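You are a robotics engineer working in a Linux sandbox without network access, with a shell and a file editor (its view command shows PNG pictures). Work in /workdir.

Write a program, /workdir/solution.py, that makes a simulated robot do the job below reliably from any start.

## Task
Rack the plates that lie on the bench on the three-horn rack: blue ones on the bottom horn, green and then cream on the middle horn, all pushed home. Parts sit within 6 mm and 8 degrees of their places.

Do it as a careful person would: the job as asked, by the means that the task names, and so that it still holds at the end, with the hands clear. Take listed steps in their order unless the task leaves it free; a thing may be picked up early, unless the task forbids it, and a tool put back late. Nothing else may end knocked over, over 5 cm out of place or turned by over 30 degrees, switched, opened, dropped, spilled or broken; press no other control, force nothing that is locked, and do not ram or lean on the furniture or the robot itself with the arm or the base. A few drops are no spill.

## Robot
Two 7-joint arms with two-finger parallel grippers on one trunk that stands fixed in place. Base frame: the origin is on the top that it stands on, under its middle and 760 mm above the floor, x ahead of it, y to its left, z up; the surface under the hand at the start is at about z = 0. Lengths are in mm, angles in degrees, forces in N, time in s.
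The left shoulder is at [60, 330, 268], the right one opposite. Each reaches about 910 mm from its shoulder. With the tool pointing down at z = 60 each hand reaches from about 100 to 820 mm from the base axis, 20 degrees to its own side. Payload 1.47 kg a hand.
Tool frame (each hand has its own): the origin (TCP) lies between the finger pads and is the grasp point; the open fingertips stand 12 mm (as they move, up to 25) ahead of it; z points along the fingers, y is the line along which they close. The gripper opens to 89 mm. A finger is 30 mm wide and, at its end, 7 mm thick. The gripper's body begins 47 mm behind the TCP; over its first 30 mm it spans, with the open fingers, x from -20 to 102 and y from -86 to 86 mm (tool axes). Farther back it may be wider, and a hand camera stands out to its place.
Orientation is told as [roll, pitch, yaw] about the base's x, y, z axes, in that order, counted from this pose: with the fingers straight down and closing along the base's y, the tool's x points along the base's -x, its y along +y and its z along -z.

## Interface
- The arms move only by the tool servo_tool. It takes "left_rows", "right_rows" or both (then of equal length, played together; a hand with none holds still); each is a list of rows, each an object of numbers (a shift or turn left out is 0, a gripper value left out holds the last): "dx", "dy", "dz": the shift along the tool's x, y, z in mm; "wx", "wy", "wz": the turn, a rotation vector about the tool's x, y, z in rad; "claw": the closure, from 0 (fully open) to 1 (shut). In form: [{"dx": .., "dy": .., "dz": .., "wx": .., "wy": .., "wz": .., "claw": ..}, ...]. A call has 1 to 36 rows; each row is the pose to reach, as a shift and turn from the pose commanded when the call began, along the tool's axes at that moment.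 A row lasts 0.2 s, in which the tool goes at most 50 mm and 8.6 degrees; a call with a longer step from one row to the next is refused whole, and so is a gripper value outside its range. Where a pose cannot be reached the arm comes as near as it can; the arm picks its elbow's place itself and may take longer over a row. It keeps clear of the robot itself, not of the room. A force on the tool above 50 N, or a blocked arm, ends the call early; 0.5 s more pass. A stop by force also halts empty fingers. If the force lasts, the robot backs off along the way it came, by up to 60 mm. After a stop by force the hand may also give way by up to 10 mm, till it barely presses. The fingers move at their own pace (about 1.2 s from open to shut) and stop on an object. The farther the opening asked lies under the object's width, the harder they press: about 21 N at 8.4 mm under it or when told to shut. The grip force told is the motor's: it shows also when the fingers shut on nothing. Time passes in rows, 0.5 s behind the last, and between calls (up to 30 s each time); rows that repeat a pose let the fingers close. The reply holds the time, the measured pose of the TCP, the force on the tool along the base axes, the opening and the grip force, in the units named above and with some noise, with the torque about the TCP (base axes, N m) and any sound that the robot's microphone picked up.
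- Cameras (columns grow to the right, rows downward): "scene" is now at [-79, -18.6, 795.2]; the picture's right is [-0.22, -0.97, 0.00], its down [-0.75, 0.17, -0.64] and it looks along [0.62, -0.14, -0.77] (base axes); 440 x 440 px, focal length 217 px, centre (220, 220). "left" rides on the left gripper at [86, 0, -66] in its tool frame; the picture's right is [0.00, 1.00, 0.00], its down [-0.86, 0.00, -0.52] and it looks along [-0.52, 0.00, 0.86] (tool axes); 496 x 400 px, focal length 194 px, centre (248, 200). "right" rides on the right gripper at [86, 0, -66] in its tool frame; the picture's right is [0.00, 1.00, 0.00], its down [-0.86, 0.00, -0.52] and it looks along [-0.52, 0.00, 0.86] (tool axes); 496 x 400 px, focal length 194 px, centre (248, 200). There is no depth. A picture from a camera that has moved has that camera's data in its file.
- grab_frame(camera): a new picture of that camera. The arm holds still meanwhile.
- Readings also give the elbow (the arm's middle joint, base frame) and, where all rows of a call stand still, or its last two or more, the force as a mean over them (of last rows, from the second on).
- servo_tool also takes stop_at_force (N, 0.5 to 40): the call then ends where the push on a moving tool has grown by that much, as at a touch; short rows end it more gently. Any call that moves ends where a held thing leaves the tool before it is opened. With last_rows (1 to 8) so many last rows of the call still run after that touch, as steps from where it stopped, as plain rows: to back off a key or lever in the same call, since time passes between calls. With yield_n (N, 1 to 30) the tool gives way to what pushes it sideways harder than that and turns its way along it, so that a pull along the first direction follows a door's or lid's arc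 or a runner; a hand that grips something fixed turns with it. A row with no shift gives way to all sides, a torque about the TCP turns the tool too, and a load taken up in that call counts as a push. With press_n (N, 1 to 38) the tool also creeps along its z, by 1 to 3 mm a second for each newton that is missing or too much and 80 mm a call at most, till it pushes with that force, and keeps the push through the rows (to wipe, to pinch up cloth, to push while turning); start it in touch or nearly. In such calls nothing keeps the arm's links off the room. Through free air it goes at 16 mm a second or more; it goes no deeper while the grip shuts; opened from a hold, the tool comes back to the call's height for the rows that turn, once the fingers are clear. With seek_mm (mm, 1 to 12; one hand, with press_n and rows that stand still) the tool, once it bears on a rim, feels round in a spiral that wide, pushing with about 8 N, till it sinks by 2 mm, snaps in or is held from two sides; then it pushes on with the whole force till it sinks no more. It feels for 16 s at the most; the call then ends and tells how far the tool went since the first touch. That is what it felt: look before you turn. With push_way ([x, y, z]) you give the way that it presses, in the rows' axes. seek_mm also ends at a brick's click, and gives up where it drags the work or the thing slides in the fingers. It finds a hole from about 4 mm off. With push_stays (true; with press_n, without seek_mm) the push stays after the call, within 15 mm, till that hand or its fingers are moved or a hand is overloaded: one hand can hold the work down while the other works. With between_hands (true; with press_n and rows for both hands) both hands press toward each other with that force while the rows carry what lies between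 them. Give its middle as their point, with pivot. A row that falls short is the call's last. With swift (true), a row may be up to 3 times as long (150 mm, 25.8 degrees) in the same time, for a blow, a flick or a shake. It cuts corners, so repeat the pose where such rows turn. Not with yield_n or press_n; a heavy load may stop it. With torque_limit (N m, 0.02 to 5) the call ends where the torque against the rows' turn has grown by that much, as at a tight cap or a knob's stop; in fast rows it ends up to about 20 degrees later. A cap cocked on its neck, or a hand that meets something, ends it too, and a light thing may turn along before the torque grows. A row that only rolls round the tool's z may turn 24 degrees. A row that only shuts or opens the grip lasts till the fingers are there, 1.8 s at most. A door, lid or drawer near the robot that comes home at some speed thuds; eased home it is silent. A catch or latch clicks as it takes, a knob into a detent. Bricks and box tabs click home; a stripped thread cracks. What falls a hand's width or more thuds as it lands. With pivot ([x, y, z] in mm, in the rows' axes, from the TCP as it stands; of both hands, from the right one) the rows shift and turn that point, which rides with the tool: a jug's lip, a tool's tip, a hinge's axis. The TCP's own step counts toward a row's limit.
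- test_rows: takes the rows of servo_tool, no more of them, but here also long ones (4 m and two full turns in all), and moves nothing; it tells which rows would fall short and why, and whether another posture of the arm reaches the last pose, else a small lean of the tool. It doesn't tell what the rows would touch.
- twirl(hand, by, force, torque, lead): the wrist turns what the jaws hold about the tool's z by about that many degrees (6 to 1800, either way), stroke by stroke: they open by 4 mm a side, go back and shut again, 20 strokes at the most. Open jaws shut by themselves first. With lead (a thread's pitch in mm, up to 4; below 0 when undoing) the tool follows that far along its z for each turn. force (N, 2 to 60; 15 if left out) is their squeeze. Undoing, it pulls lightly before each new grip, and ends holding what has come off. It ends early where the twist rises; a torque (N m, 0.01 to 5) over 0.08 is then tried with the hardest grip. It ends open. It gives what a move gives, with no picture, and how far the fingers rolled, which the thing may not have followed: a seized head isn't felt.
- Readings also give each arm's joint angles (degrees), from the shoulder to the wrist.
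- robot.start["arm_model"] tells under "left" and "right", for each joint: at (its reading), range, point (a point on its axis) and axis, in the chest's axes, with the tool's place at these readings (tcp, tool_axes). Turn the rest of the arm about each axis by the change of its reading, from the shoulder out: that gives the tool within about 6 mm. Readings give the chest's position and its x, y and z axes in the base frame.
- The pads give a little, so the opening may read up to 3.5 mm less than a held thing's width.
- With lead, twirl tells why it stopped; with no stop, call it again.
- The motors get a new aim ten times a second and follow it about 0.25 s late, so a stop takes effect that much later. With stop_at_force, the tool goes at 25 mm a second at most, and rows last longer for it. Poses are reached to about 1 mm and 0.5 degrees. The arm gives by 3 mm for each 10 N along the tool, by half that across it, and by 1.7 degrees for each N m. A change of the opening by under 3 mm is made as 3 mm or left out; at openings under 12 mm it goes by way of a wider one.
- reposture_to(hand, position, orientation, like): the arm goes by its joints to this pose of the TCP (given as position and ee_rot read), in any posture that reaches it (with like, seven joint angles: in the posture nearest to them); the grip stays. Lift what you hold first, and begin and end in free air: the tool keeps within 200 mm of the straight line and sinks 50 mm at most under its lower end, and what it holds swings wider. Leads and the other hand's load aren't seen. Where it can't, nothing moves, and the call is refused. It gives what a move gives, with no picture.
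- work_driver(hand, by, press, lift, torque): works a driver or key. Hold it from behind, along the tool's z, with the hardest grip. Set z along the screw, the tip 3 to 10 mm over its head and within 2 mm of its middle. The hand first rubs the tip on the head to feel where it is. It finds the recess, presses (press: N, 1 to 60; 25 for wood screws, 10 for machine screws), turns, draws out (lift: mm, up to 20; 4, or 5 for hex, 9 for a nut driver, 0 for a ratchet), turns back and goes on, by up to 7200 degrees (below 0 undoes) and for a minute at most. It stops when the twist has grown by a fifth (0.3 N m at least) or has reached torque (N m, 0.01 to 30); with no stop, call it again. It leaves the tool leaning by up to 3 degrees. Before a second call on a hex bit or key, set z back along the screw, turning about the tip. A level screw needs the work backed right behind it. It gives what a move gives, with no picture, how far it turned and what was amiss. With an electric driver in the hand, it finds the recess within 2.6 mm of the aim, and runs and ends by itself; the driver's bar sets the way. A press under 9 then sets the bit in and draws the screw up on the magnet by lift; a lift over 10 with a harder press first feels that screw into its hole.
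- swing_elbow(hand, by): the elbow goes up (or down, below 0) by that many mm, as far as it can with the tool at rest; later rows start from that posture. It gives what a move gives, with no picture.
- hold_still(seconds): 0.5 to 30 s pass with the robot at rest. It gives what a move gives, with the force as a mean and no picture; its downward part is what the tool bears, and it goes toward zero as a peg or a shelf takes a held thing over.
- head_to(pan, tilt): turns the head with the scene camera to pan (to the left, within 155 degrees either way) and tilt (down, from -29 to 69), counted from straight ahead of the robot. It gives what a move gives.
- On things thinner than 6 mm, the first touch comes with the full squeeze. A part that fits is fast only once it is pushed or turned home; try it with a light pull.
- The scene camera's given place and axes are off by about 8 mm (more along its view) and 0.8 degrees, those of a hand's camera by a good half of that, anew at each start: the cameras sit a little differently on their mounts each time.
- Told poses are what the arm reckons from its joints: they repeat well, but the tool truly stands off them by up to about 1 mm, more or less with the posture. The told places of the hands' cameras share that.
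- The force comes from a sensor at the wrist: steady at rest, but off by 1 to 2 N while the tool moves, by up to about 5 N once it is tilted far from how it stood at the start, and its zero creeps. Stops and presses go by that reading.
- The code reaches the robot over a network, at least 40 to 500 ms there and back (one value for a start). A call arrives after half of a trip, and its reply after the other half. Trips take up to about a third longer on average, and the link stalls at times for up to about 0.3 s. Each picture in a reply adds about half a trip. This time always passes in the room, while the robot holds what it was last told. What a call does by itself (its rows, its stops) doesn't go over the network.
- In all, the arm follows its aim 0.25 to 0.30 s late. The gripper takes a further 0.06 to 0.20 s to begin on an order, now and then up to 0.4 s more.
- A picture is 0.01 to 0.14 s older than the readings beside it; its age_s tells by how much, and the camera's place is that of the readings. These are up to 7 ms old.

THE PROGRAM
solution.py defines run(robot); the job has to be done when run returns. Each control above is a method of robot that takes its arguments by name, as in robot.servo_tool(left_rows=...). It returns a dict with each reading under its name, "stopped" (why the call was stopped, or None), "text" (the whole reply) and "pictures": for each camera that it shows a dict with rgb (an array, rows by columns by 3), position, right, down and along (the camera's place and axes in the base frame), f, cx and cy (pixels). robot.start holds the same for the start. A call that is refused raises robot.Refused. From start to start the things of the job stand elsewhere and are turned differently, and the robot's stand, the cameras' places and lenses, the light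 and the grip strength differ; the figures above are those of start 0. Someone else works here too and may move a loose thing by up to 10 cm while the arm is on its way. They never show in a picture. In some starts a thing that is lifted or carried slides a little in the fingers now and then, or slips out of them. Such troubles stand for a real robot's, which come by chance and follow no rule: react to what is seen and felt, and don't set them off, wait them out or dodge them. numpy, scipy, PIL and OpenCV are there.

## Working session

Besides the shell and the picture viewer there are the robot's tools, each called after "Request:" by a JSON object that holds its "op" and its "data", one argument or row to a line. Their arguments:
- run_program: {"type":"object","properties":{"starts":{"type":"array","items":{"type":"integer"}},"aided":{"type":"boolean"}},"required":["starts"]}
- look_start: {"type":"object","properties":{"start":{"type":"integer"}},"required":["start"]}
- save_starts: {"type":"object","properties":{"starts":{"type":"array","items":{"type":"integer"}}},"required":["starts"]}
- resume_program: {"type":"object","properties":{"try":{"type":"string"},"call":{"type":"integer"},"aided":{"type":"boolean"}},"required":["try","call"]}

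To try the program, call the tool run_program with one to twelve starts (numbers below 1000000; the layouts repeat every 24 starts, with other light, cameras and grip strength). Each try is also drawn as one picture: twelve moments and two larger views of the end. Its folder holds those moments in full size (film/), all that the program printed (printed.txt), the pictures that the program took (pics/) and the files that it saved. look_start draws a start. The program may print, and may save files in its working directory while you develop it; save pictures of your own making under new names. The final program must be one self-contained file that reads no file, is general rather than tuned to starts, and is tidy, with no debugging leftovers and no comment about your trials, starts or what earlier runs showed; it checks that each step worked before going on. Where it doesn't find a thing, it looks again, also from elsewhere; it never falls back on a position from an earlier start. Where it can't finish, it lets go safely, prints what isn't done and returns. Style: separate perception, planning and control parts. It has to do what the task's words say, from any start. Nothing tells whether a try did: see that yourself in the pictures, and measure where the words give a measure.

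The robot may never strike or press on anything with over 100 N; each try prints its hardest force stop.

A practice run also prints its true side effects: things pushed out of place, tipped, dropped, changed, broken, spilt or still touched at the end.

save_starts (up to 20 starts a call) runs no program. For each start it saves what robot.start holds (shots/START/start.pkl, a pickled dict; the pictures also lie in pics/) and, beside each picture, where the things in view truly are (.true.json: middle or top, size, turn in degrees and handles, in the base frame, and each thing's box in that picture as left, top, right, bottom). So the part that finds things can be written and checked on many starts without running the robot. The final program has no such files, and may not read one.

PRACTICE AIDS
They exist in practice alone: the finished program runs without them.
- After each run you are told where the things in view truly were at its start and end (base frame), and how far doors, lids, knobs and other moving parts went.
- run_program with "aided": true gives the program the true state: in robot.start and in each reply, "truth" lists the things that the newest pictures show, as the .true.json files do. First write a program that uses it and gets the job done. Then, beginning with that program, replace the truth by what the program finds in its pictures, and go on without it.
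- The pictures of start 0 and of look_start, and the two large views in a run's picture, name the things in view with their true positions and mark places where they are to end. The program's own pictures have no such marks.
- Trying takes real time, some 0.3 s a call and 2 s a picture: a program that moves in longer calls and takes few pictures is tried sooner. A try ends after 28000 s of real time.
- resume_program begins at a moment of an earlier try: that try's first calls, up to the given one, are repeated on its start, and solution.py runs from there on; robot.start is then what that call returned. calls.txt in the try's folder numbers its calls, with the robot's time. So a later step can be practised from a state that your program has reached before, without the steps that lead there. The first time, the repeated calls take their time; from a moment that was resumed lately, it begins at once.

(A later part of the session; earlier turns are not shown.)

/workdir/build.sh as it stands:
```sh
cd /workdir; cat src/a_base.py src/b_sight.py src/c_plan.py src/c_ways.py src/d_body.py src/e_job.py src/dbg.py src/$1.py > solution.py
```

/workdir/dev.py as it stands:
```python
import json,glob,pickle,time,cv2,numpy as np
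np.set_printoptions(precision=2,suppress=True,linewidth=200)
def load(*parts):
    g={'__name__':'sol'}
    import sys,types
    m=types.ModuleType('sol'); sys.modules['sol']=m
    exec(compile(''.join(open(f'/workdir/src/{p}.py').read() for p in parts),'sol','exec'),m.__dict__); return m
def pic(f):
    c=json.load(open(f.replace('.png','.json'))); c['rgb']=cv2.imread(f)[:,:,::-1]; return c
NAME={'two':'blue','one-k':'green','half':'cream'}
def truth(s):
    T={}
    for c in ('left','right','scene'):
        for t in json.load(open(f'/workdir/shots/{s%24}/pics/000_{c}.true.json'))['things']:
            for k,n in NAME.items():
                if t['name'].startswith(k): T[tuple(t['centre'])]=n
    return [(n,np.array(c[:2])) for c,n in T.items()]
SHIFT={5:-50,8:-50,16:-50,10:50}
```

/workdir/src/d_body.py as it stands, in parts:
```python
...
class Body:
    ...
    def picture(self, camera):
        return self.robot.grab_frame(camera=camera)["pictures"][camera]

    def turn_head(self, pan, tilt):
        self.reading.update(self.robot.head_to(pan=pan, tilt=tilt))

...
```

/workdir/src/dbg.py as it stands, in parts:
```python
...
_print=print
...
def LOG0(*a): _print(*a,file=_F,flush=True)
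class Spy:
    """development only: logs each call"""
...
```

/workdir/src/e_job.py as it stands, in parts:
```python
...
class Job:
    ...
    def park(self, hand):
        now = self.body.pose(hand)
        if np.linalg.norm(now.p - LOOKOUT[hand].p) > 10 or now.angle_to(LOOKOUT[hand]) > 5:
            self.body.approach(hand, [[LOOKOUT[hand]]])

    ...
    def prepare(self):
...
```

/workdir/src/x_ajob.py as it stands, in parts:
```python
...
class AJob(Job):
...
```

```bash
cd /workdir && grep '@@ push' runs/028_start54/calls.log | cut -c1-200; grep -A12 '@@ hover right cream \[ 472' runs/028_start54/calls.log | cut -c1-250 | head -8; grep -A6 '@@ hover right cream \[ 710' runs/028_start54/calls.log | cut -c1-250; grep -A11 '@@ hover right blue' runs/028_start54/calls.log | cut -c1-250 | head -12
```

```text
@@ push blue short (np.float64(2.25), array([-0.2, 10.3, 11.7, 11.4, 11.3, 12.6, 13.3, 11.8, 13.3, 18.1, 21.4, 25.2])) [256.0, -600.0, 146.0] 87 86.0 F [25.6  0.  -2.7]
@@ push blue short (np.float64(0.25), array([-0.1, 11.8, 11. , 11. , 10.6, 11.4, 12.7, 11.6, 12.5])) [275.0, -600.0, 147.0] 87 90.0 F [12.3  2.4  1.9]
@@ push blue short (np.float64(1.1), array([-0.3, 11.6, 11.3, 10.9, 11.8, 10.6, 11.9, 11.5])) [295.0, -600.0, 148.0] 87 93.0 F [11.4  4.1  2. ]
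@@ push green short (np.float64(1.63), array([ 0.5,  6.2,  5.9,  7.4,  7. ,  5.8,  6.7,  9.4, 15.1])) [228.0, -600.0, 385.0] 87 85.0 F [15.1 -0.8  1.1]
@@ push green short (np.float64(0.23), array([0.6, 5.5, 6.4, 5.8, 5.8, 5.5, 6.7, 6.7, 7.4])) [243.0, -600.0, 385.0] 87 65.0 F [7.2 0.8 0.9]
@@ push green short (np.float64(0.67), array([-0.2,  6.5,  6. ,  6.8,  6.8,  7.3,  6.5])) [258.0, -600.0, 386.0] 87 87.0 F [6.6 2.3 1.9]
@@ push green short (np.float64(0.5), array([0.6, 5.7, 6.4, 6.9, 6.4, 7.1, 7.1, 6.9, 7.7])) [273.0, -600.0, 387.0] 87 89.0 F [7.7 2.5 0.2]
@@ push cream short (np.float64(1.55), array([0. , 3.9, 3.4, 3.2, 4.3, 4.2])) [288.0, -600.0, 388.0] 87 69.0 F [4.6 1.4 1.7]
@@ push cream short (np.float64(2.19), array([0.3, 3.5, 4.2, 4.5, 3.9])) [301.0, -600.0, 388.0] 87 88.0 F [4.  2.  0.3]
@@ push cream short (np.float64(2.62), array([0.1, 4. , 4. , 3.9, 4.3, 4.7, 4.8, 4.5])) [314.0, -600.0, 389.0] 87 90.0 F [4.6 0.9 1.3]
@@ push cream short (np.float64(2.97), array([-0.8,  3. ,  3.8,  3.5,  3.5,  3.4,  3.3])) [327.0, -600.0, 390.0] 87 92.0 F [4.  0.3 0.5]
@@ hover right cream [ 472.  -704.3] offset [-0.   0.8] err [0.9 0.5]
  #628 servo6 r t1128.8 p[483.5,-693.3,59.4] e[35.1,0.2,132.7] F[1.0,0.5,-1.4] T[-0.18,0.21,-0.02] g0.0/16.1 q[7,47,-44,98,-3,56,20]  
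  #629 servo11 r t1131.5 p[482.1,-693.3,26.6] e[35.2,0.2,132.7] F[1.2,0.6,-1.4] T[-0.18,0.24,-0.02] g0.0/16.5 q[5,51,-42,98,-2,53,20] {'stop_at_force': 5.0} 
  #630 servo24 r t1136.9 p[530.7,-651.1,34.1] e[35.2,-0.1,132.1] F[-4.1,-4.3,2.7] T[-0.28,0.31,0.0] g0.0/16.6 q[7,53,-40,89,-1,62,24] {'stop_at_force': 19.9} 
  #631 servo7 r t1138.9 p[563.3,-619.6,90.1] e[34.7,-0.1,132.5] F[1.0,0.2,-1.9] T[-0.17,0.25,-0.04] g0.0/16.3 q[9,51,-40,81,-1,72,25]  
  #632 servo2 r t1141.1 p[563.6,-619.9,90.1] e[34.7,-0.1,132.5] F[1.1,0.0,-1.8] T[-0.12,0.25,-0.06] g88.7/0.1 q[9,51,-40,81,-1,72,25]  
  #633 repos r t1143.5 p[641.4,-409.4,309.9] e[0.6,9.3,155.1] F[-0.3,0.5,-0.7] T[-0.06,-0.06,-0.01] g88.7/0.0 q[9,15,-19,88,2,69,16]  
  #634 repos r t1145.0 p[510.8,-208.1,587.2] e[-10.5,38.5,-178.8] F[-1.0,-0.1,-0.6] T[0.1,-0.14,-0.03] g88.7/0.1 q[10,-21,3,95,4,66,8]  
@@ hover right cream [ 710.3 -723.6] offset [-1.3  0.3] err [ 1.  -0.3]
  #711 servo6 r t1284.1 p[699.4,-718.5,61.3] e[-25.0,0.0,58.9] F[-1.0,1.0,-0.4] T[-0.13,-0.15,-0.04] g0.0/20.0 q[0,64,-48,74,63,41,58]  
  #712 servo11 r t1287.7 p[700.0,-718.6,28.2] e[-25.1,0.0,58.9] F[-0.8,0.8,-0.5] T[-0.09,-0.13,-0.02] g0.0/19.7 q[-2,67,-46,73,64,38,58] {'stop_at_force': 5.0} 
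  #713 servo24 r t1293.1 p[641.5,-680.8,36.5] e[-25.5,0.0,58.4] F[1.6,-0.8,2.6] T[-0.11,-0.16,0.02] g0.0/20.4 q[8,55,-46,95,71,31,47] {'stop_at_force': 19.9} 
  #714 servo7 r t1295.1 p[615.3,-665.3,97.9] e[-25.2,-0.1,58.4] F[-1.1,0.8,-0.4] T[-0.1,-0.18,-0.02] g0.0/19.8 q[15,45,-53,104,64,33,50]  
  #715 servo2 r t1297.3 p[615.5,-665.3,97.9] e[-25.2,-0.1,58.4] F[-1.1,0.7,-0.4] T[-0.08,-0.17,-0.01] g88.7/0.0 q[15,45,-53,104,64,33,50]  
  #716 repos r t1299.5 p[673.6,-396.7,147.1] e[-16.1,-6.9,126.3] F[0.1,-0.2,-0.4] T[0.09,0.0,0.01] g88.7/0.1 q[8,31,-24,94,35,57,24]  
@@ hover right blue [ 463.7 -259.8] offset [0.2 1.6] err [-0.   1.7]
  #140 servo6 r t202.8 p[522.0,-257.7,50.7] e[0.2,-0.2,-90.3] F[-0.1,0.0,0.1] T[-0.01,-0.03,0.02] g88.7/0.0 q[0,16,9,129,-5,35,-77]  
  #141 servo11 r t205.6 p[521.8,-258.5,18.9] e[-0.1,0.3,-89.8] F[-0.1,-0.1,-0.3] T[0.03,-0.01,0.01] g88.7/0.0 q[2,21,6,129,-4,30,-79] {'stop_at_force': 5.0} 
  #142 servo2 r t207.2 p[522.1,-258.9,19.3] e[0.1,0.3,-89.5] F[-1.8,0.9,0.5] T[-0.1,-1.33,0.17] g73.6/27.0 q[2,21,6,129,-4,30,-79]  
  #143 servo6 r t209.2 p[520.7,-257.9,63.0] e[0.0,-0.1,-90.4] F[-0.6,-0.2,-19.5] T[0.0,-1.1,0.03] g73.6/25.9 q[2,14,7,129,-3,37,-79]  
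  #144 servo10 r t212.5 p[493.9,-45.1,64.5] e[-0.5,0.2,-65.3] F[-0.1,0.2,-19.9] T[0.45,-1.06,0.01] g73.6/26.1 q[17,24,17,116,-10,42,-75]  
  #145 servo12 r t216.3 p[493.7,-46.2,19.7] e[0.0,0.1,-65.8] F[0.5,-0.1,-18.9] T[0.5,-0.94,0.0] g73.6/26.2 q[18,29,15,117,-12,36,-72] {'stop_at_force': 25.6} 
  #146 servo2 r t217.7 p[493.3,-46.3,19.2] e[0.4,0.0,-65.7] F[0.0,0.3,0.2] T[-0.02,0.0,0.01] g88.7/0.0 q[18,29,15,118,-13,35,-72]  
  #147 servo7 r t219.8 p[493.6,-46.0,108.8] e[0.4,0.0,-65.8] F[-0.2,0.2,-0.4] T[-0.02,-0.03,0.01] g88.7/0.1 q[16,18,18,116,-8,47,-76]  
  #148 repos r t222.1 p[580.8,-247.2,262.3] e[4.6,3.6,-123.9] F[-0.2,0.0,0.2] T[0.02,-0.03,0.01] g88.7/0.1 q[4,6,5,106,-1,63,-46]  
  #149 repos r t224.2 p[530.6,-438.5,419.5] e[-0.1,12.9,180.0] F[-0.8,0.3,0.1] T[-0.04,-0.1,0.0] g88.7/0.0 q[-20,-8,5,98,4,78,-16]  
  #150 grab_frame {'camera': 'left'}
```

```bash
cd /workdir && cp src/x_ajob.py src/x_prep.py && cat >> src/x_prep.py <<'E'
def run(robot):
    global print
    print=LOG0
    job=AJob(Spy(robot))
    try: job.prepare(); job.park('right')
    except Setback as e: _print('@@ SETBACK',e)
    job.body.turn_head(150,-25); job.body.picture('scene')
E
sh build.sh x_prep; python3 -c "import solution"
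```

```text
(no output)
```

Request:
{"op": "run_program", "data": {
  "starts": [50,51,52,53,55,56,58,61,66,68,70,71],
  "aided": true
}}

```text
start 50: the program ran to its end; ended at 103 s after 78 calls; force stops 0; side effects: none; picture: runs/029_start50/film.png
truly, at the start (base frame, mm): two-kilo weight plate middle [475.0, -36.0, 10.0], turned 95.0 degrees; two-kilo weight plate middle [469.0, -501.0, 10.0], turned 98.0 degrees; two-kilo weight plate middle [467.0, -275.0, 10.0], turned 90.0 degrees; one-kilo weight plate middle [479.0, 187.0, 8.0], turned 106.0 degrees; one-kilo weight plate middle [685.0, 186.0, 8.0], turned 97.0 degrees; one-kilo weight plate middle [692.0, -182.0, 8.0], turned 83.0 degrees; one-kilo weight plate middle [701.0, -539.0, 8.0], turned 94.0 degrees; half-kilo weight plate middle [478.0, -701.0, 6.0], turned 91.0 degrees; half-kilo weight plate middle [673.0, 1.0, 6.0], turned 94.0 degrees; half-kilo weight plate middle [683.0, -364.0, 6.0], turned 90.0 degrees; half-kilo weight plate middle [667.0, -709.0, 6.0], turned 90.0 degrees; one-and-a-half-kilo weight plate middle [248.0, -600.0, 601.0], turned 95.0 degrees; one-and-a-half-kilo weight plate middle [230.0, -600.0, 600.0], turned 92.0 degrees; five-kilo weight plate middle [234.0, -600.0, 145.0], turned 92.0 degrees
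truly, at the end (base frame, mm): two-kilo weight plate middle [475.0, -36.0, 10.0], turned 95.0 degrees; two-kilo weight plate middle [469.0, -501.0, 10.0], turned 98.0 degrees; two-kilo weight plate middle [467.0, -275.0, 10.0], turned 90.0 degrees; one-kilo weight plate middle [479.0, 187.0, 8.0], turned 106.0 degrees; one-kilo weight plate middle [685.0, 186.0, 8.0], turned 97.0 degrees; one-kilo weight plate middle [692.0, -182.0, 8.0], turned 83.0 degrees; one-kilo weight plate middle [701.0, -539.0, 8.0], turned 94.0 degrees; half-kilo weight plate middle [478.0, -701.0, 6.0], turned 91.0 degrees; half-kilo weight plate middle [673.0, 1.0, 6.0], turned 94.0 degrees; half-kilo weight plate middle [683.0, -364.0, 6.0], turned 90.0 degrees; half-kilo weight plate middle [667.0, -709.0, 6.0], turned 90.0 degrees; five-kilo weight plate middle [234.0, -600.0, 145.0], turned 92.0 degrees
truly, parts that move: check scale tare button slides from 0 (shut) to 2 (open) mm: -0 at the start, -0 to -0 on the way, -0 at the end

start 51: the program ran to its end; ended at 129 s after 76 calls; force stops 0; side effects: none; picture: runs/029_start51/film.png
truly, at the start (base frame, mm): two-kilo weight plate middle [469.0, -39.0, 10.0], turned 93.0 degrees; two-kilo weight plate middle [486.0, -487.0, 10.0], turned 93.0 degrees; two-kilo weight plate middle [478.0, -261.0, 10.0], turned 94.0 degrees; one-kilo weight plate middle [451.0, 198.0, 8.0], turned 93.0 degrees; one-kilo weight plate middle [671.0, 187.0, 8.0], turned 100.0 degrees; one-kilo weight plate middle [684.0, -176.0, 8.0], turned 86.0 degrees; one-kilo weight plate middle [690.0, -533.0, 8.0], turned 94.0 degrees; half-kilo weight plate middle [481.0, -688.0, 6.0], turned 69.0 degrees; half-kilo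 weight plate middle [682.0, 5.0, 6.0], turned 89.0 degrees; half-kilo weight plate middle [693.0, -348.0, 6.0], turned 92.0 degrees; half-kilo weight plate middle [684.0, -719.0, 6.0], turned 78.0 degrees; one-and-a-half-kilo weight plate middle [248.0, -600.0, 601.0], turned 95.0 degrees; five-kilo weight plate middle [234.0, -600.0, 145.0], turned 92.0 degrees
truly, at the end (base frame, mm): two-kilo weight plate middle [469.0, -39.0, 10.0], turned 93.0 degrees; two-kilo weight plate middle [486.0, -487.0, 10.0], turned 93.0 degrees; two-kilo weight plate middle [478.0, -261.0, 10.0], turned 94.0 degrees; one-kilo weight plate middle [451.0, 198.0, 8.0], turned 93.0 degrees; one-kilo weight plate middle [671.0, 187.0, 8.0], turned 100.0 degrees; one-kilo weight plate middle [684.0, -176.0, 8.0], turned 86.0 degrees; one-kilo weight plate middle [690.0, -533.0, 8.0], turned 94.0 degrees; half-kilo weight plate middle [481.0, -688.0, 6.0], turned 69.0 degrees; half-kilo weight plate middle [682.0, 5.0, 6.0], turned 89.0 degrees; half-kilo weight plate middle [693.0, -348.0, 6.0], turned 92.0 degrees; half-kilo weight plate middle [684.0, -719.0, 6.0], turned 78.0 degrees; five-kilo weight plate middle [234.0, -600.0, 145.0], turned 92.0 degrees
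truly, parts that move: check scale tare button slides from 0 (shut) to 2 (open) mm: -0 at the start, -0 to -0 on the way, -0 at the end

start 52: the program ran to its end; ended at 109 s after 77 calls; force stops 0; side effects: none; picture: runs/029_start52/film.png
truly, at the start (base frame, mm): two-kilo weight plate middle [472.0, -38.0, 10.0], turned 85.0 degrees; two-kilo weight plate middle [448.0, -513.0, 10.0], turned 90.0 degrees; two-kilo weight plate middle [452.0, -276.0, 10.0], turned 84.0 degrees; one-kilo weight plate middle [461.0, 203.0, 8.0], turned 123.0 degrees; one-kilo weight plate middle [702.0, 209.0, 8.0], turned 82.0 degrees; one-kilo weight plate middle [682.0, -182.0, 8.0], turned 98.0 degrees; one-kilo weight plate middle [679.0, -554.0, 8.0], turned 86.0 degrees; half-kilo weight plate middle [493.0, -703.0, 6.0], turned 98.0 degrees; half-kilo weight plate middle [712.0, 6.0, 6.0], turned 94.0 degrees; half-kilo weight plate middle [668.0, -366.0, 6.0], turned 86.0 degrees; half-kilo weight plate middle [681.0, -728.0, 6.0], turned 92.0 degrees; one-and-a-half-kilo weight plate middle [248.0, -600.0, 601.0], turned 95.0 degrees; one-and-a-half-kilo weight plate middle [230.0, -600.0, 600.0], turned 92.0 degrees
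truly, at the end (base frame, mm): two-kilo weight plate middle [472.0, -38.0, 10.0], turned 85.0 degrees; two-kilo weight plate middle [448.0, -513.0, 10.0], turned 90.0 degrees; two-kilo weight plate middle [452.0, -276.0, 10.0], turned 84.0 degrees; one-kilo weight plate middle [461.0, 203.0, 8.0], turned 123.0 degrees; one-kilo weight plate middle [702.0, 209.0, 8.0], turned 82.0 degrees; one-kilo weight plate middle [682.0, -182.0, 8.0], turned 98.0 degrees; one-kilo weight plate middle [679.0, -554.0, 8.0], turned 86.0 degrees; half-kilo weight plate middle [493.0, -703.0, 6.0], turned 98.0 degrees; half-kilo weight plate middle [712.0, 6.0, 6.0], turned 94.0 degrees; half-kilo weight plate middle [668.0, -366.0, 6.0], turned 86.0 degrees; half-kilo weight plate middle [681.0, -728.0, 6.0], turned 92.0 degrees; five-kilo weight plate middle [234.0, -600.0, 145.0], turned 92.0 degrees
truly, parts that move: check scale tare button slides from 0 (shut) to 2 (open) mm: -0 at the start, -0 to -0 on the way, -0 at the end

start 53: the program ran to its end; ended at 93 s after 78 calls; force stops 0; side effects: none; picture: runs/029_start53/film.png
truly, at the start (base frame, mm): two-kilo weight plate middle [425.0, -40.0, 10.0], turned 90.0 degrees; two-kilo weight plate middle [418.0, -495.0, 10.0], turned 96.0 degrees; two-kilo weight plate middle [419.0, -260.0, 10.0], turned 95.0 degrees; one-kilo weight plate middle [424.0, 181.0, 8.0], turned 106.0 degrees; one-kilo weight plate middle [654.0, 164.0, 8.0], turned 90.0 degrees; one-kilo weight plate middle [637.0, -183.0, 8.0], turned 92.0 degrees; one-kilo weight plate middle [623.0, -551.0, 8.0], turned 92.0 degrees; half-kilo weight plate middle [452.0, -705.0, 6.0], turned 95.0 degrees; half-kilo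 weight plate middle [648.0, -6.0, 6.0], turned 94.0 degrees; half-kilo weight plate middle [616.0, -361.0, 6.0], turned 92.0 degrees; half-kilo weight plate middle [638.0, -740.0, 6.0], turned 63.0 degrees; one-and-a-half-kilo weight plate middle [198.0, -600.0, 601.0], turned 95.0 degrees; five-kilo weight plate middle [183.0, -600.0, 145.0], turned 92.0 degrees
truly, at the end (base frame, mm): two-kilo weight plate middle [425.0, -40.0, 10.0], turned 90.0 degrees; two-kilo weight plate middle [418.0, -495.0, 10.0], turned 96.0 degrees; two-kilo weight plate middle [419.0, -260.0, 10.0], turned 95.0 degrees; one-kilo weight plate middle [424.0, 181.0, 8.0], turned 106.0 degrees; one-kilo weight plate middle [654.0, 164.0, 8.0], turned 90.0 degrees; one-kilo weight plate middle [637.0, -183.0, 8.0], turned 92.0 degrees; one-kilo weight plate middle [623.0, -551.0, 8.0], turned 92.0 degrees; half-kilo weight plate middle [452.0, -705.0, 6.0], turned 95.0 degrees; half-kilo weight plate middle [648.0, -6.0, 6.0], turned 94.0 degrees; half-kilo weight plate middle [616.0, -361.0, 6.0], turned 92.0 degrees; half-kilo weight plate middle [638.0, -740.0, 6.0], turned 63.0 degrees
truly, parts that move: check scale tare button slides from 0 (shut) to 2 (open) mm: -0 at the start, -0 to -0 on the way, -0 at the end

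start 55: the program ran to its end; ended at 106 s after 77 calls; force stops 0; side effects: none; picture: runs/029_start55/film.png
truly, at the start (base frame, mm): two-kilo weight plate middle [473.0, -40.0, 10.0], turned 89.0 degrees; two-kilo weight plate middle [458.0, -495.0, 10.0], turned 87.0 degrees; two-kilo weight plate middle [451.0, -260.0, 10.0], turned 86.0 degrees; one-kilo weight plate middle [466.0, 183.0, 8.0], turned 86.0 degrees; one-kilo weight plate middle [683.0, 188.0, 8.0], turned 103.0 degrees; one-kilo weight plate middle [692.0, -194.0, 8.0], turned 96.0 degrees; one-kilo weight plate middle [697.0, -544.0, 8.0], turned 95.0 degrees; half-kilo weight plate middle [509.0, -697.0, 6.0], turned 93.0 degrees; half-kilo weight plate middle [702.0, -13.0, 6.0], turned 82.0 degrees; half-kilo weight plate middle [710.0, -372.0, 6.0], turned 88.0 degrees; half-kilo weight plate middle [687.0, -747.0, 6.0], turned 108.0 degrees; five-kilo weight plate middle [233.0, -600.0, 145.0], turned 92.0 degrees
truly, at the end (base frame, mm): two-kilo weight plate middle [473.0, -40.0, 10.0], turned 89.0 degrees; two-kilo weight plate middle [458.0, -495.0, 10.0], turned 87.0 degrees; two-kilo weight plate middle [451.0, -260.0, 10.0], turned 86.0 degrees; one-kilo weight plate middle [466.0, 183.0, 8.0], turned 86.0 degrees; one-kilo weight plate middle [683.0, 188.0, 8.0], turned 103.0 degrees; one-kilo weight plate middle [692.0, -194.0, 8.0], turned 96.0 degrees; one-kilo weight plate middle [697.0, -544.0, 8.0], turned 95.0 degrees; half-kilo weight plate middle [509.0, -697.0, 6.0], turned 93.0 degrees; half-kilo weight plate middle [702.0, -13.0, 6.0], turned 82.0 degrees; half-kilo weight plate middle [710.0, -372.0, 6.0], turned 88.0 degrees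; half-kilo weight plate middle [687.0, -747.0, 6.0], turned 108.0 degrees; five-kilo weight plate middle [233.0, -600.0, 145.0], turned 92.0 degrees
truly, parts that move: check scale tare button slides from 0 (shut) to 2 (open) mm: -0 at the start, -0 to -0 on the way, -0 at the end

start 56: the program ran to its end; ended at 99 s after 79 calls; force stops 0; side effects: none; picture: runs/029_start56/film.png
truly, at the start (base frame, mm): two-kilo weight plate middle [432.0, -44.0, 10.0], turned 89.0 degrees; two-kilo weight plate middle [405.0, -477.0, 10.0], turned 93.0 degrees; two-kilo weight plate middle [414.0, -257.0, 10.0], turned 89.0 degrees; one-kilo weight plate middle [408.0, 174.0, 8.0], turned 106.0 degrees; one-kilo weight plate middle [616.0, 204.0, 8.0], turned 82.0 degrees; one-kilo weight plate middle [643.0, -200.0, 8.0], turned 91.0 degrees; one-kilo weight plate middle [616.0, -546.0, 8.0], turned 92.0 degrees; half-kilo weight plate middle [419.0, -675.0, 6.0], turned 91.0 degrees; half-kilo weight plate middle [629.0, 19.0, 6.0], turned 91.0 degrees; half-kilo weight plate middle [658.0, -373.0, 6.0], turned 95.0 degrees; half-kilo weight plate middle [650.0, -743.0, 6.0], turned 111.0 degrees
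truly, at the end (base frame, mm): two-kilo weight plate middle [432.0, -44.0, 10.0], turned 89.0 degrees; two-kilo weight plate middle [405.0, -477.0, 10.0], turned 93.0 degrees; two-kilo weight plate middle [414.0, -257.0, 10.0], turned 89.0 degrees; one-kilo weight plate middle [408.0, 174.0, 8.0], turned 106.0 degrees; one-kilo weight plate middle [616.0, 204.0, 8.0], turned 82.0 degrees; one-kilo weight plate middle [643.0, -200.0, 8.0], turned 91.0 degrees; one-kilo weight plate middle [616.0, -546.0, 8.0], turned 92.0 degrees; half-kilo weight plate middle [419.0, -675.0, 6.0], turned 91.0 degrees; half-kilo weight plate middle [629.0, 19.0, 6.0], turned 91.0 degrees; half-kilo weight plate middle [658.0, -373.0, 6.0], turned 95.0 degrees; half-kilo weight plate middle [650.0, -743.0, 6.0], turned 111.0 degrees
truly, parts that move: check scale tare button slides from 0 (shut) to 2 (open) mm: -0 at the start, -0 to -0 on the way, -0 at the end

start 58: the program ran to its end; ended at 126 s after 87 calls; force stops 0; side effects: none; picture: runs/029_start58/film.png
truly, at the start (base frame, mm): two-kilo weight plate middle [506.0, -31.0, 10.0], turned 93.0 degrees; two-kilo weight plate middle [519.0, -489.0, 10.0], turned 99.0 degrees; two-kilo weight plate middle [524.0, -256.0, 10.0], turned 87.0 degrees; one-kilo weight plate middle [509.0, 181.0, 8.0], turned 88.0 degrees; one-kilo weight plate middle [728.0, 208.0, 8.0], turned 112.0 degrees; one-kilo weight plate middle [751.0, -186.0, 8.0], turned 89.0 degrees; one-kilo weight plate middle [732.0, -548.0, 8.0], turned 96.0 degrees; half-kilo weight plate middle [529.0, -696.0, 6.0], turned 95.0 degrees; half-kilo weight plate middle [719.0, -14.0, 6.0], turned 83.0 degrees; half-kilo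 weight plate middle [717.0, -356.0, 6.0], turned 93.0 degrees; half-kilo weight plate middle [745.0, -736.0, 6.0], turned 83.0 degrees; one-and-a-half-kilo weight plate middle [298.0, -600.0, 601.0], turned 95.0 degrees; one-and-a-half-kilo weight plate middle [279.0, -600.0, 600.0], turned 92.0 degrees; five-kilo weight plate middle [283.0, -600.0, 145.0], turned 92.0 degrees
truly, at the end (base frame, mm): two-kilo weight plate middle [506.0, -31.0, 10.0], turned 93.0 degrees; two-kilo weight plate middle [519.0, -489.0, 10.0], turned 99.0 degrees; two-kilo weight plate middle [524.0, -256.0, 10.0], turned 87.0 degrees; one-kilo weight plate middle [509.0, 181.0, 8.0], turned 88.0 degrees; one-kilo weight plate middle [728.0, 208.0, 8.0], turned 112.0 degrees; one-kilo weight plate middle [751.0, -186.0, 8.0], turned 89.0 degrees; one-kilo weight plate middle [732.0, -548.0, 8.0], turned 96.0 degrees; half-kilo weight plate middle [529.0, -696.0, 6.0], turned 95.0 degrees; half-kilo weight plate middle [719.0, -14.0, 6.0], turned 83.0 degrees; half-kilo weight plate middle [717.0, -356.0, 6.0], turned 93.0 degrees; half-kilo weight plate middle [745.0, -736.0, 6.0], turned 83.0 degrees; five-kilo weight plate middle [283.0, -600.0, 145.0], turned 92.0 degrees
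truly, parts that move: check scale tare button slides from 0 (shut) to 2 (open) mm: -0 at the start, -0 to -0 on the way, -0 at the end

start 61: the program ran to its end; ended at 125 s after 78 calls; force stops 0; side effects: none; picture: runs/029_start61/film.png
truly, at the start (base frame, mm): two-kilo weight plate middle [454.0, -40.0, 10.0], turned 83.0 degrees; two-kilo weight plate middle [442.0, -510.0, 10.0], turned 92.0 degrees; two-kilo weight plate middle [456.0, -273.0, 10.0], turned 95.0 degrees; one-kilo weight plate middle [457.0, 185.0, 8.0], turned 99.0 degrees; one-kilo weight plate middle [691.0, 197.0, 8.0], turned 96.0 degrees; one-kilo weight plate middle [689.0, -182.0, 8.0], turned 91.0 degrees; one-kilo weight plate middle [679.0, -541.0, 8.0], turned 93.0 degrees; half-kilo weight plate middle [495.0, -695.0, 6.0], turned 90.0 degrees; half-kilo weight plate middle [699.0, 8.0, 6.0], turned 93.0 degrees; half-kilo weight plate middle [675.0, -358.0, 6.0], turned 80.0 degrees; half-kilo weight plate middle [679.0, -739.0, 6.0], turned 105.0 degrees; one-and-a-half-kilo weight plate middle [248.0, -600.0, 601.0], turned 95.0 degrees; one-and-a-half-kilo weight plate middle [229.0, -600.0, 600.0], turned 92.0 degrees
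truly, at the end (base frame, mm): two-kilo weight plate middle [454.0, -40.0, 10.0], turned 83.0 degrees; two-kilo weight plate middle [442.0, -510.0, 10.0], turned 92.0 degrees; two-kilo weight plate middle [456.0, -273.0, 10.0], turned 95.0 degrees; one-kilo weight plate middle [457.0, 185.0, 8.0], turned 99.0 degrees; one-kilo weight plate middle [691.0, 197.0, 8.0], turned 96.0 degrees; one-kilo weight plate middle [689.0, -182.0, 8.0], turned 91.0 degrees; one-kilo weight plate middle [679.0, -541.0, 8.0], turned 93.0 degrees; half-kilo weight plate middle [495.0, -695.0, 6.0], turned 90.0 degrees; half-kilo weight plate middle [699.0, 8.0, 6.0], turned 93.0 degrees; half-kilo weight plate middle [675.0, -358.0, 6.0], turned 80.0 degrees; half-kilo weight plate middle [679.0, -739.0, 6.0], turned 105.0 degrees; five-kilo weight plate middle [233.0, -600.0, 145.0], turned 92.0 degrees
truly, parts that move: check scale tare button slides from 0 (shut) to 2 (open) mm: -0 at the start, -0 to -0 on the way, -0 at the end

start 66: the program ran to its end; ended at 95 s after 79 calls; force stops 0; side effects: none; picture: runs/029_start66/film.png
truly, at the start (base frame, mm): two-kilo weight plate middle [480.0, -47.0, 10.0], turned 89.0 degrees; two-kilo weight plate middle [479.0, -500.0, 10.0], turned 85.0 degrees; two-kilo weight plate middle [475.0, -272.0, 10.0], turned 81.0 degrees; one-kilo weight plate middle [482.0, 178.0, 8.0], turned 98.0 degrees; one-kilo weight plate middle [692.0, 161.0, 8.0], turned 88.0 degrees; one-kilo weight plate middle [691.0, -179.0, 8.0], turned 85.0 degrees; one-kilo weight plate middle [694.0, -538.0, 8.0], turned 85.0 degrees; half-kilo weight plate middle [498.0, -701.0, 6.0], turned 99.0 degrees; half-kilo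 weight plate middle [690.0, -5.0, 6.0], turned 90.0 degrees; half-kilo weight plate middle [674.0, -366.0, 6.0], turned 91.0 degrees; half-kilo weight plate middle [700.0, -717.0, 6.0], turned 81.0 degrees; one-and-a-half-kilo weight plate middle [248.0, -600.0, 601.0], turned 95.0 degrees; one-and-a-half-kilo weight plate middle [229.0, -600.0, 600.0], turned 92.0 degrees
truly, at the end (base frame, mm): two-kilo weight plate middle [480.0, -47.0, 10.0], turned 89.0 degrees; two-kilo weight plate middle [479.0, -500.0, 10.0], turned 85.0 degrees; two-kilo weight plate middle [475.0, -272.0, 10.0], turned 81.0 degrees; one-kilo weight plate middle [482.0, 178.0, 8.0], turned 98.0 degrees; one-kilo weight plate middle [692.0, 161.0, 8.0], turned 88.0 degrees; one-kilo weight plate middle [691.0, -179.0, 8.0], turned 85.0 degrees; one-kilo weight plate middle [694.0, -538.0, 8.0], turned 85.0 degrees; half-kilo weight plate middle [498.0, -701.0, 6.0], turned 99.0 degrees; half-kilo weight plate middle [690.0, -5.0, 6.0], turned 90.0 degrees; half-kilo weight plate middle [674.0, -366.0, 6.0], turned 91.0 degrees; half-kilo weight plate middle [700.0, -717.0, 6.0], turned 81.0 degrees; five-kilo weight plate middle [233.0, -600.0, 145.0], turned 92.0 degrees
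truly, parts that move: check scale tare button slides from 0 (shut) to 2 (open) mm: -0 at the start, -0 to -0 on the way, -0 at the end

start 68: the program ran to its end; ended at 121 s after 79 calls; force stops 0; side effects: none; picture: runs/029_start68/film.png
truly, at the start (base frame, mm): two-kilo weight plate middle [453.0, -40.0, 10.0], turned 88.0 degrees; two-kilo weight plate middle [458.0, -490.0, 10.0], turned 98.0 degrees; two-kilo weight plate middle [470.0, -265.0, 10.0], turned 90.0 degrees; one-kilo weight plate middle [464.0, 203.0, 8.0], turned 89.0 degrees; one-kilo weight plate middle [697.0, 173.0, 8.0], turned 78.0 degrees; one-kilo weight plate middle [708.0, -172.0, 8.0], turned 92.0 degrees; one-kilo weight plate middle [687.0, -539.0, 8.0], turned 92.0 degrees; half-kilo weight plate middle [509.0, -692.0, 6.0], turned 101.0 degrees; half-kilo weight plate middle [683.0, -7.0, 6.0], turned 89.0 degrees; half-kilo weight plate middle [657.0, -365.0, 6.0], turned 83.0 degrees; half-kilo weight plate middle [719.0, -741.0, 6.0], turned 88.0 degrees; one-and-a-half-kilo weight plate middle [248.0, -600.0, 601.0], turned 95.0 degrees; one-and-a-half-kilo weight plate middle [229.0, -600.0, 600.0], turned 92.0 degrees; five-kilo weight plate middle [233.0, -600.0, 145.0], turned 92.0 degrees
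truly, at the end (base frame, mm): two-kilo weight plate middle [453.0, -40.0, 10.0], turned 88.0 degrees; two-kilo weight plate middle [458.0, -490.0, 10.0], turned 98.0 degrees; two-kilo weight plate middle [470.0, -265.0, 10.0], turned 90.0 degrees; one-kilo weight plate middle [464.0, 203.0, 8.0], turned 89.0 degrees; one-kilo weight plate middle [697.0, 173.0, 8.0], turned 78.0 degrees; one-kilo weight plate middle [708.0, -172.0, 8.0], turned 92.0 degrees; one-kilo weight plate middle [687.0, -539.0, 8.0], turned 92.0 degrees; half-kilo weight plate middle [509.0, -692.0, 6.0], turned 101.0 degrees; half-kilo weight plate middle [683.0, -7.0, 6.0], turned 89.0 degrees; half-kilo weight plate middle [657.0, -365.0, 6.0], turned 83.0 degrees; half-kilo weight plate middle [719.0, -741.0, 6.0], turned 88.0 degrees; five-kilo weight plate middle [233.0, -600.0, 145.0], turned 92.0 degrees
truly, parts that move: check scale tare button slides from 0 (shut) to 2 (open) mm: -0 at the start, -0 to -0 on the way, -0 at the end

start 70: the program ran to its end; ended at 104 s after 77 calls; force stops 0; side effects: none; picture: runs/029_start70/film.png
truly, at the start (base frame, mm): two-kilo weight plate middle [475.0, -40.0, 10.0], turned 90.0 degrees; two-kilo weight plate middle [441.0, -497.0, 10.0], turned 95.0 degrees; two-kilo weight plate middle [466.0, -256.0, 10.0], turned 91.0 degrees; one-kilo weight plate middle [463.0, 159.0, 8.0], turned 94.0 degrees; one-kilo weight plate middle [665.0, 195.0, 8.0], turned 80.0 degrees; one-kilo weight plate middle [696.0, -187.0, 8.0], turned 93.0 degrees; one-kilo weight plate middle [687.0, -559.0, 8.0], turned 91.0 degrees; half-kilo weight plate middle [503.0, -701.0, 6.0], turned 88.0 degrees; half-kilo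 weight plate middle [711.0, -13.0, 6.0], turned 89.0 degrees; half-kilo weight plate middle [703.0, -360.0, 6.0], turned 95.0 degrees; half-kilo weight plate middle [682.0, -751.0, 6.0], turned 105.0 degrees; one-and-a-half-kilo weight plate middle [248.0, -600.0, 601.0], turned 95.0 degrees; one-and-a-half-kilo weight plate middle [230.0, -600.0, 600.0], turned 92.0 degrees
truly, at the end (base frame, mm): two-kilo weight plate middle [475.0, -40.0, 10.0], turned 90.0 degrees; two-kilo weight plate middle [441.0, -497.0, 10.0], turned 95.0 degrees; two-kilo weight plate middle [466.0, -256.0, 10.0], turned 91.0 degrees; one-kilo weight plate middle [463.0, 159.0, 8.0], turned 94.0 degrees; one-kilo weight plate middle [665.0, 195.0, 8.0], turned 80.0 degrees; one-kilo weight plate middle [696.0, -187.0, 8.0], turned 93.0 degrees; one-kilo weight plate middle [687.0, -559.0, 8.0], turned 91.0 degrees; half-kilo weight plate middle [503.0, -701.0, 6.0], turned 88.0 degrees; half-kilo weight plate middle [711.0, -13.0, 6.0], turned 89.0 degrees; half-kilo weight plate middle [703.0, -360.0, 6.0], turned 95.0 degrees; half-kilo weight plate middle [682.0, -751.0, 6.0], turned 105.0 degrees; five-kilo weight plate middle [234.0, -600.0, 145.0], turned 92.0 degrees
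truly, parts that move: check scale tare button slides from 0 (shut) to 2 (open) mm: -0 at the start, -0 to -0 on the way, -0 at the end

start 71: the program ran to its end; ended at 95 s after 78 calls; force stops 0; side effects: none; picture: runs/029_start71/film.png
truly, at the start (base frame, mm): two-kilo weight plate middle [474.0, -30.0, 10.0], turned 91.0 degrees; two-kilo weight plate middle [443.0, -507.0, 10.0], turned 90.0 degrees; two-kilo weight plate middle [455.0, -284.0, 10.0], turned 100.0 degrees; one-kilo weight plate middle [480.0, 188.0, 8.0], turned 93.0 degrees; one-kilo weight plate middle [682.0, 169.0, 8.0], turned 83.0 degrees; one-kilo weight plate middle [696.0, -181.0, 8.0], turned 95.0 degrees; one-kilo weight plate middle [706.0, -552.0, 8.0], turned 84.0 degrees; half-kilo weight plate middle [492.0, -698.0, 6.0], turned 98.0 degrees; half-kilo weight plate middle [680.0, -8.0, 6.0], turned 91.0 degrees; half-kilo weight plate middle [658.0, -374.0, 6.0], turned 89.0 degrees; half-kilo weight plate middle [656.0, -740.0, 6.0], turned 91.0 degrees; one-and-a-half-kilo weight plate middle [248.0, -600.0, 601.0], turned 95.0 degrees; one-and-a-half-kilo weight plate middle [230.0, -600.0, 600.0], turned 92.0 degrees; five-kilo weight plate middle [234.0, -600.0, 145.0], turned 92.0 degrees
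truly, at the end (base frame, mm): two-kilo weight plate middle [474.0, -30.0, 10.0], turned 91.0 degrees; two-kilo weight plate middle [443.0, -507.0, 10.0], turned 90.0 degrees; two-kilo weight plate middle [455.0, -284.0, 10.0], turned 100.0 degrees; one-kilo weight plate middle [480.0, 188.0, 8.0], turned 93.0 degrees; one-kilo weight plate middle [682.0, 169.0, 8.0], turned 83.0 degrees; one-kilo weight plate middle [696.0, -181.0, 8.0], turned 95.0 degrees; one-kilo weight plate middle [706.0, -552.0, 8.0], turned 84.0 degrees; half-kilo weight plate middle [492.0, -698.0, 6.0], turned 98.0 degrees; half-kilo weight plate middle [680.0, -8.0, 6.0], turned 91.0 degrees; half-kilo weight plate middle [658.0, -374.0, 6.0], turned 89.0 degrees; half-kilo weight plate middle [656.0, -740.0, 6.0], turned 91.0 degrees; five-kilo weight plate middle [234.0, -600.0, 145.0], turned 92.0 degrees
truly, parts that move: check scale tare button slides from 0 (shut) to 2 (open) mm: -0 at the start, -0 to -0 on the way, -0 at the end
```

```bash
cd /workdir && cat > t8.py <<'E'
from dev import *
import sys
def entries(run):
    fs=sorted(glob.glob(f'runs/{run}/pics/*.png'),key=lambda f:int(f.split('/')[-1].split('_')[0]))
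    fs=[f for f in fs if not f.split('/')[-1].startswith('000')]
    L=pickle.load(open(f'runs/{run}/log.pkl','rb')); assert len(L)<=len(fs)
    return list(zip(fs,L))
RUNS=[r.split('/')[-1] for r in sorted(glob.glob('runs/029_*'))]+['028_start54','019_start24','019_start34']
def rack_x(run): return 376.5+SHIFT.get(int(run.split('start')[1])%24,0)
def sheet(ims,cols,out):
    ims=ims+[ims[0]*0]*(-len(ims)%cols); cv2.imwrite(out,np.vstack([np.hstack(ims[i:i+cols]) for i in range(0,len(ims),cols)]))
E
python3 - <<'E'
from t8 import *
ims=[]
for r in RUNS[:15]:
    f=[f for f,l in entries(r) if l['tag']=='head'][1]
    im=cv2.resize(cv2.imread(f)[110:350,130:330],None,fx=1.5,fy=1.5,interpolation=cv2.INTER_CUBIC); cv2.putText(im,r[-2:],(5,20),0,0.7,(0,0,255),2); ims.append(im)
sheet(ims,5,'pics/heads.png')
E
```

```text
(no output)
```

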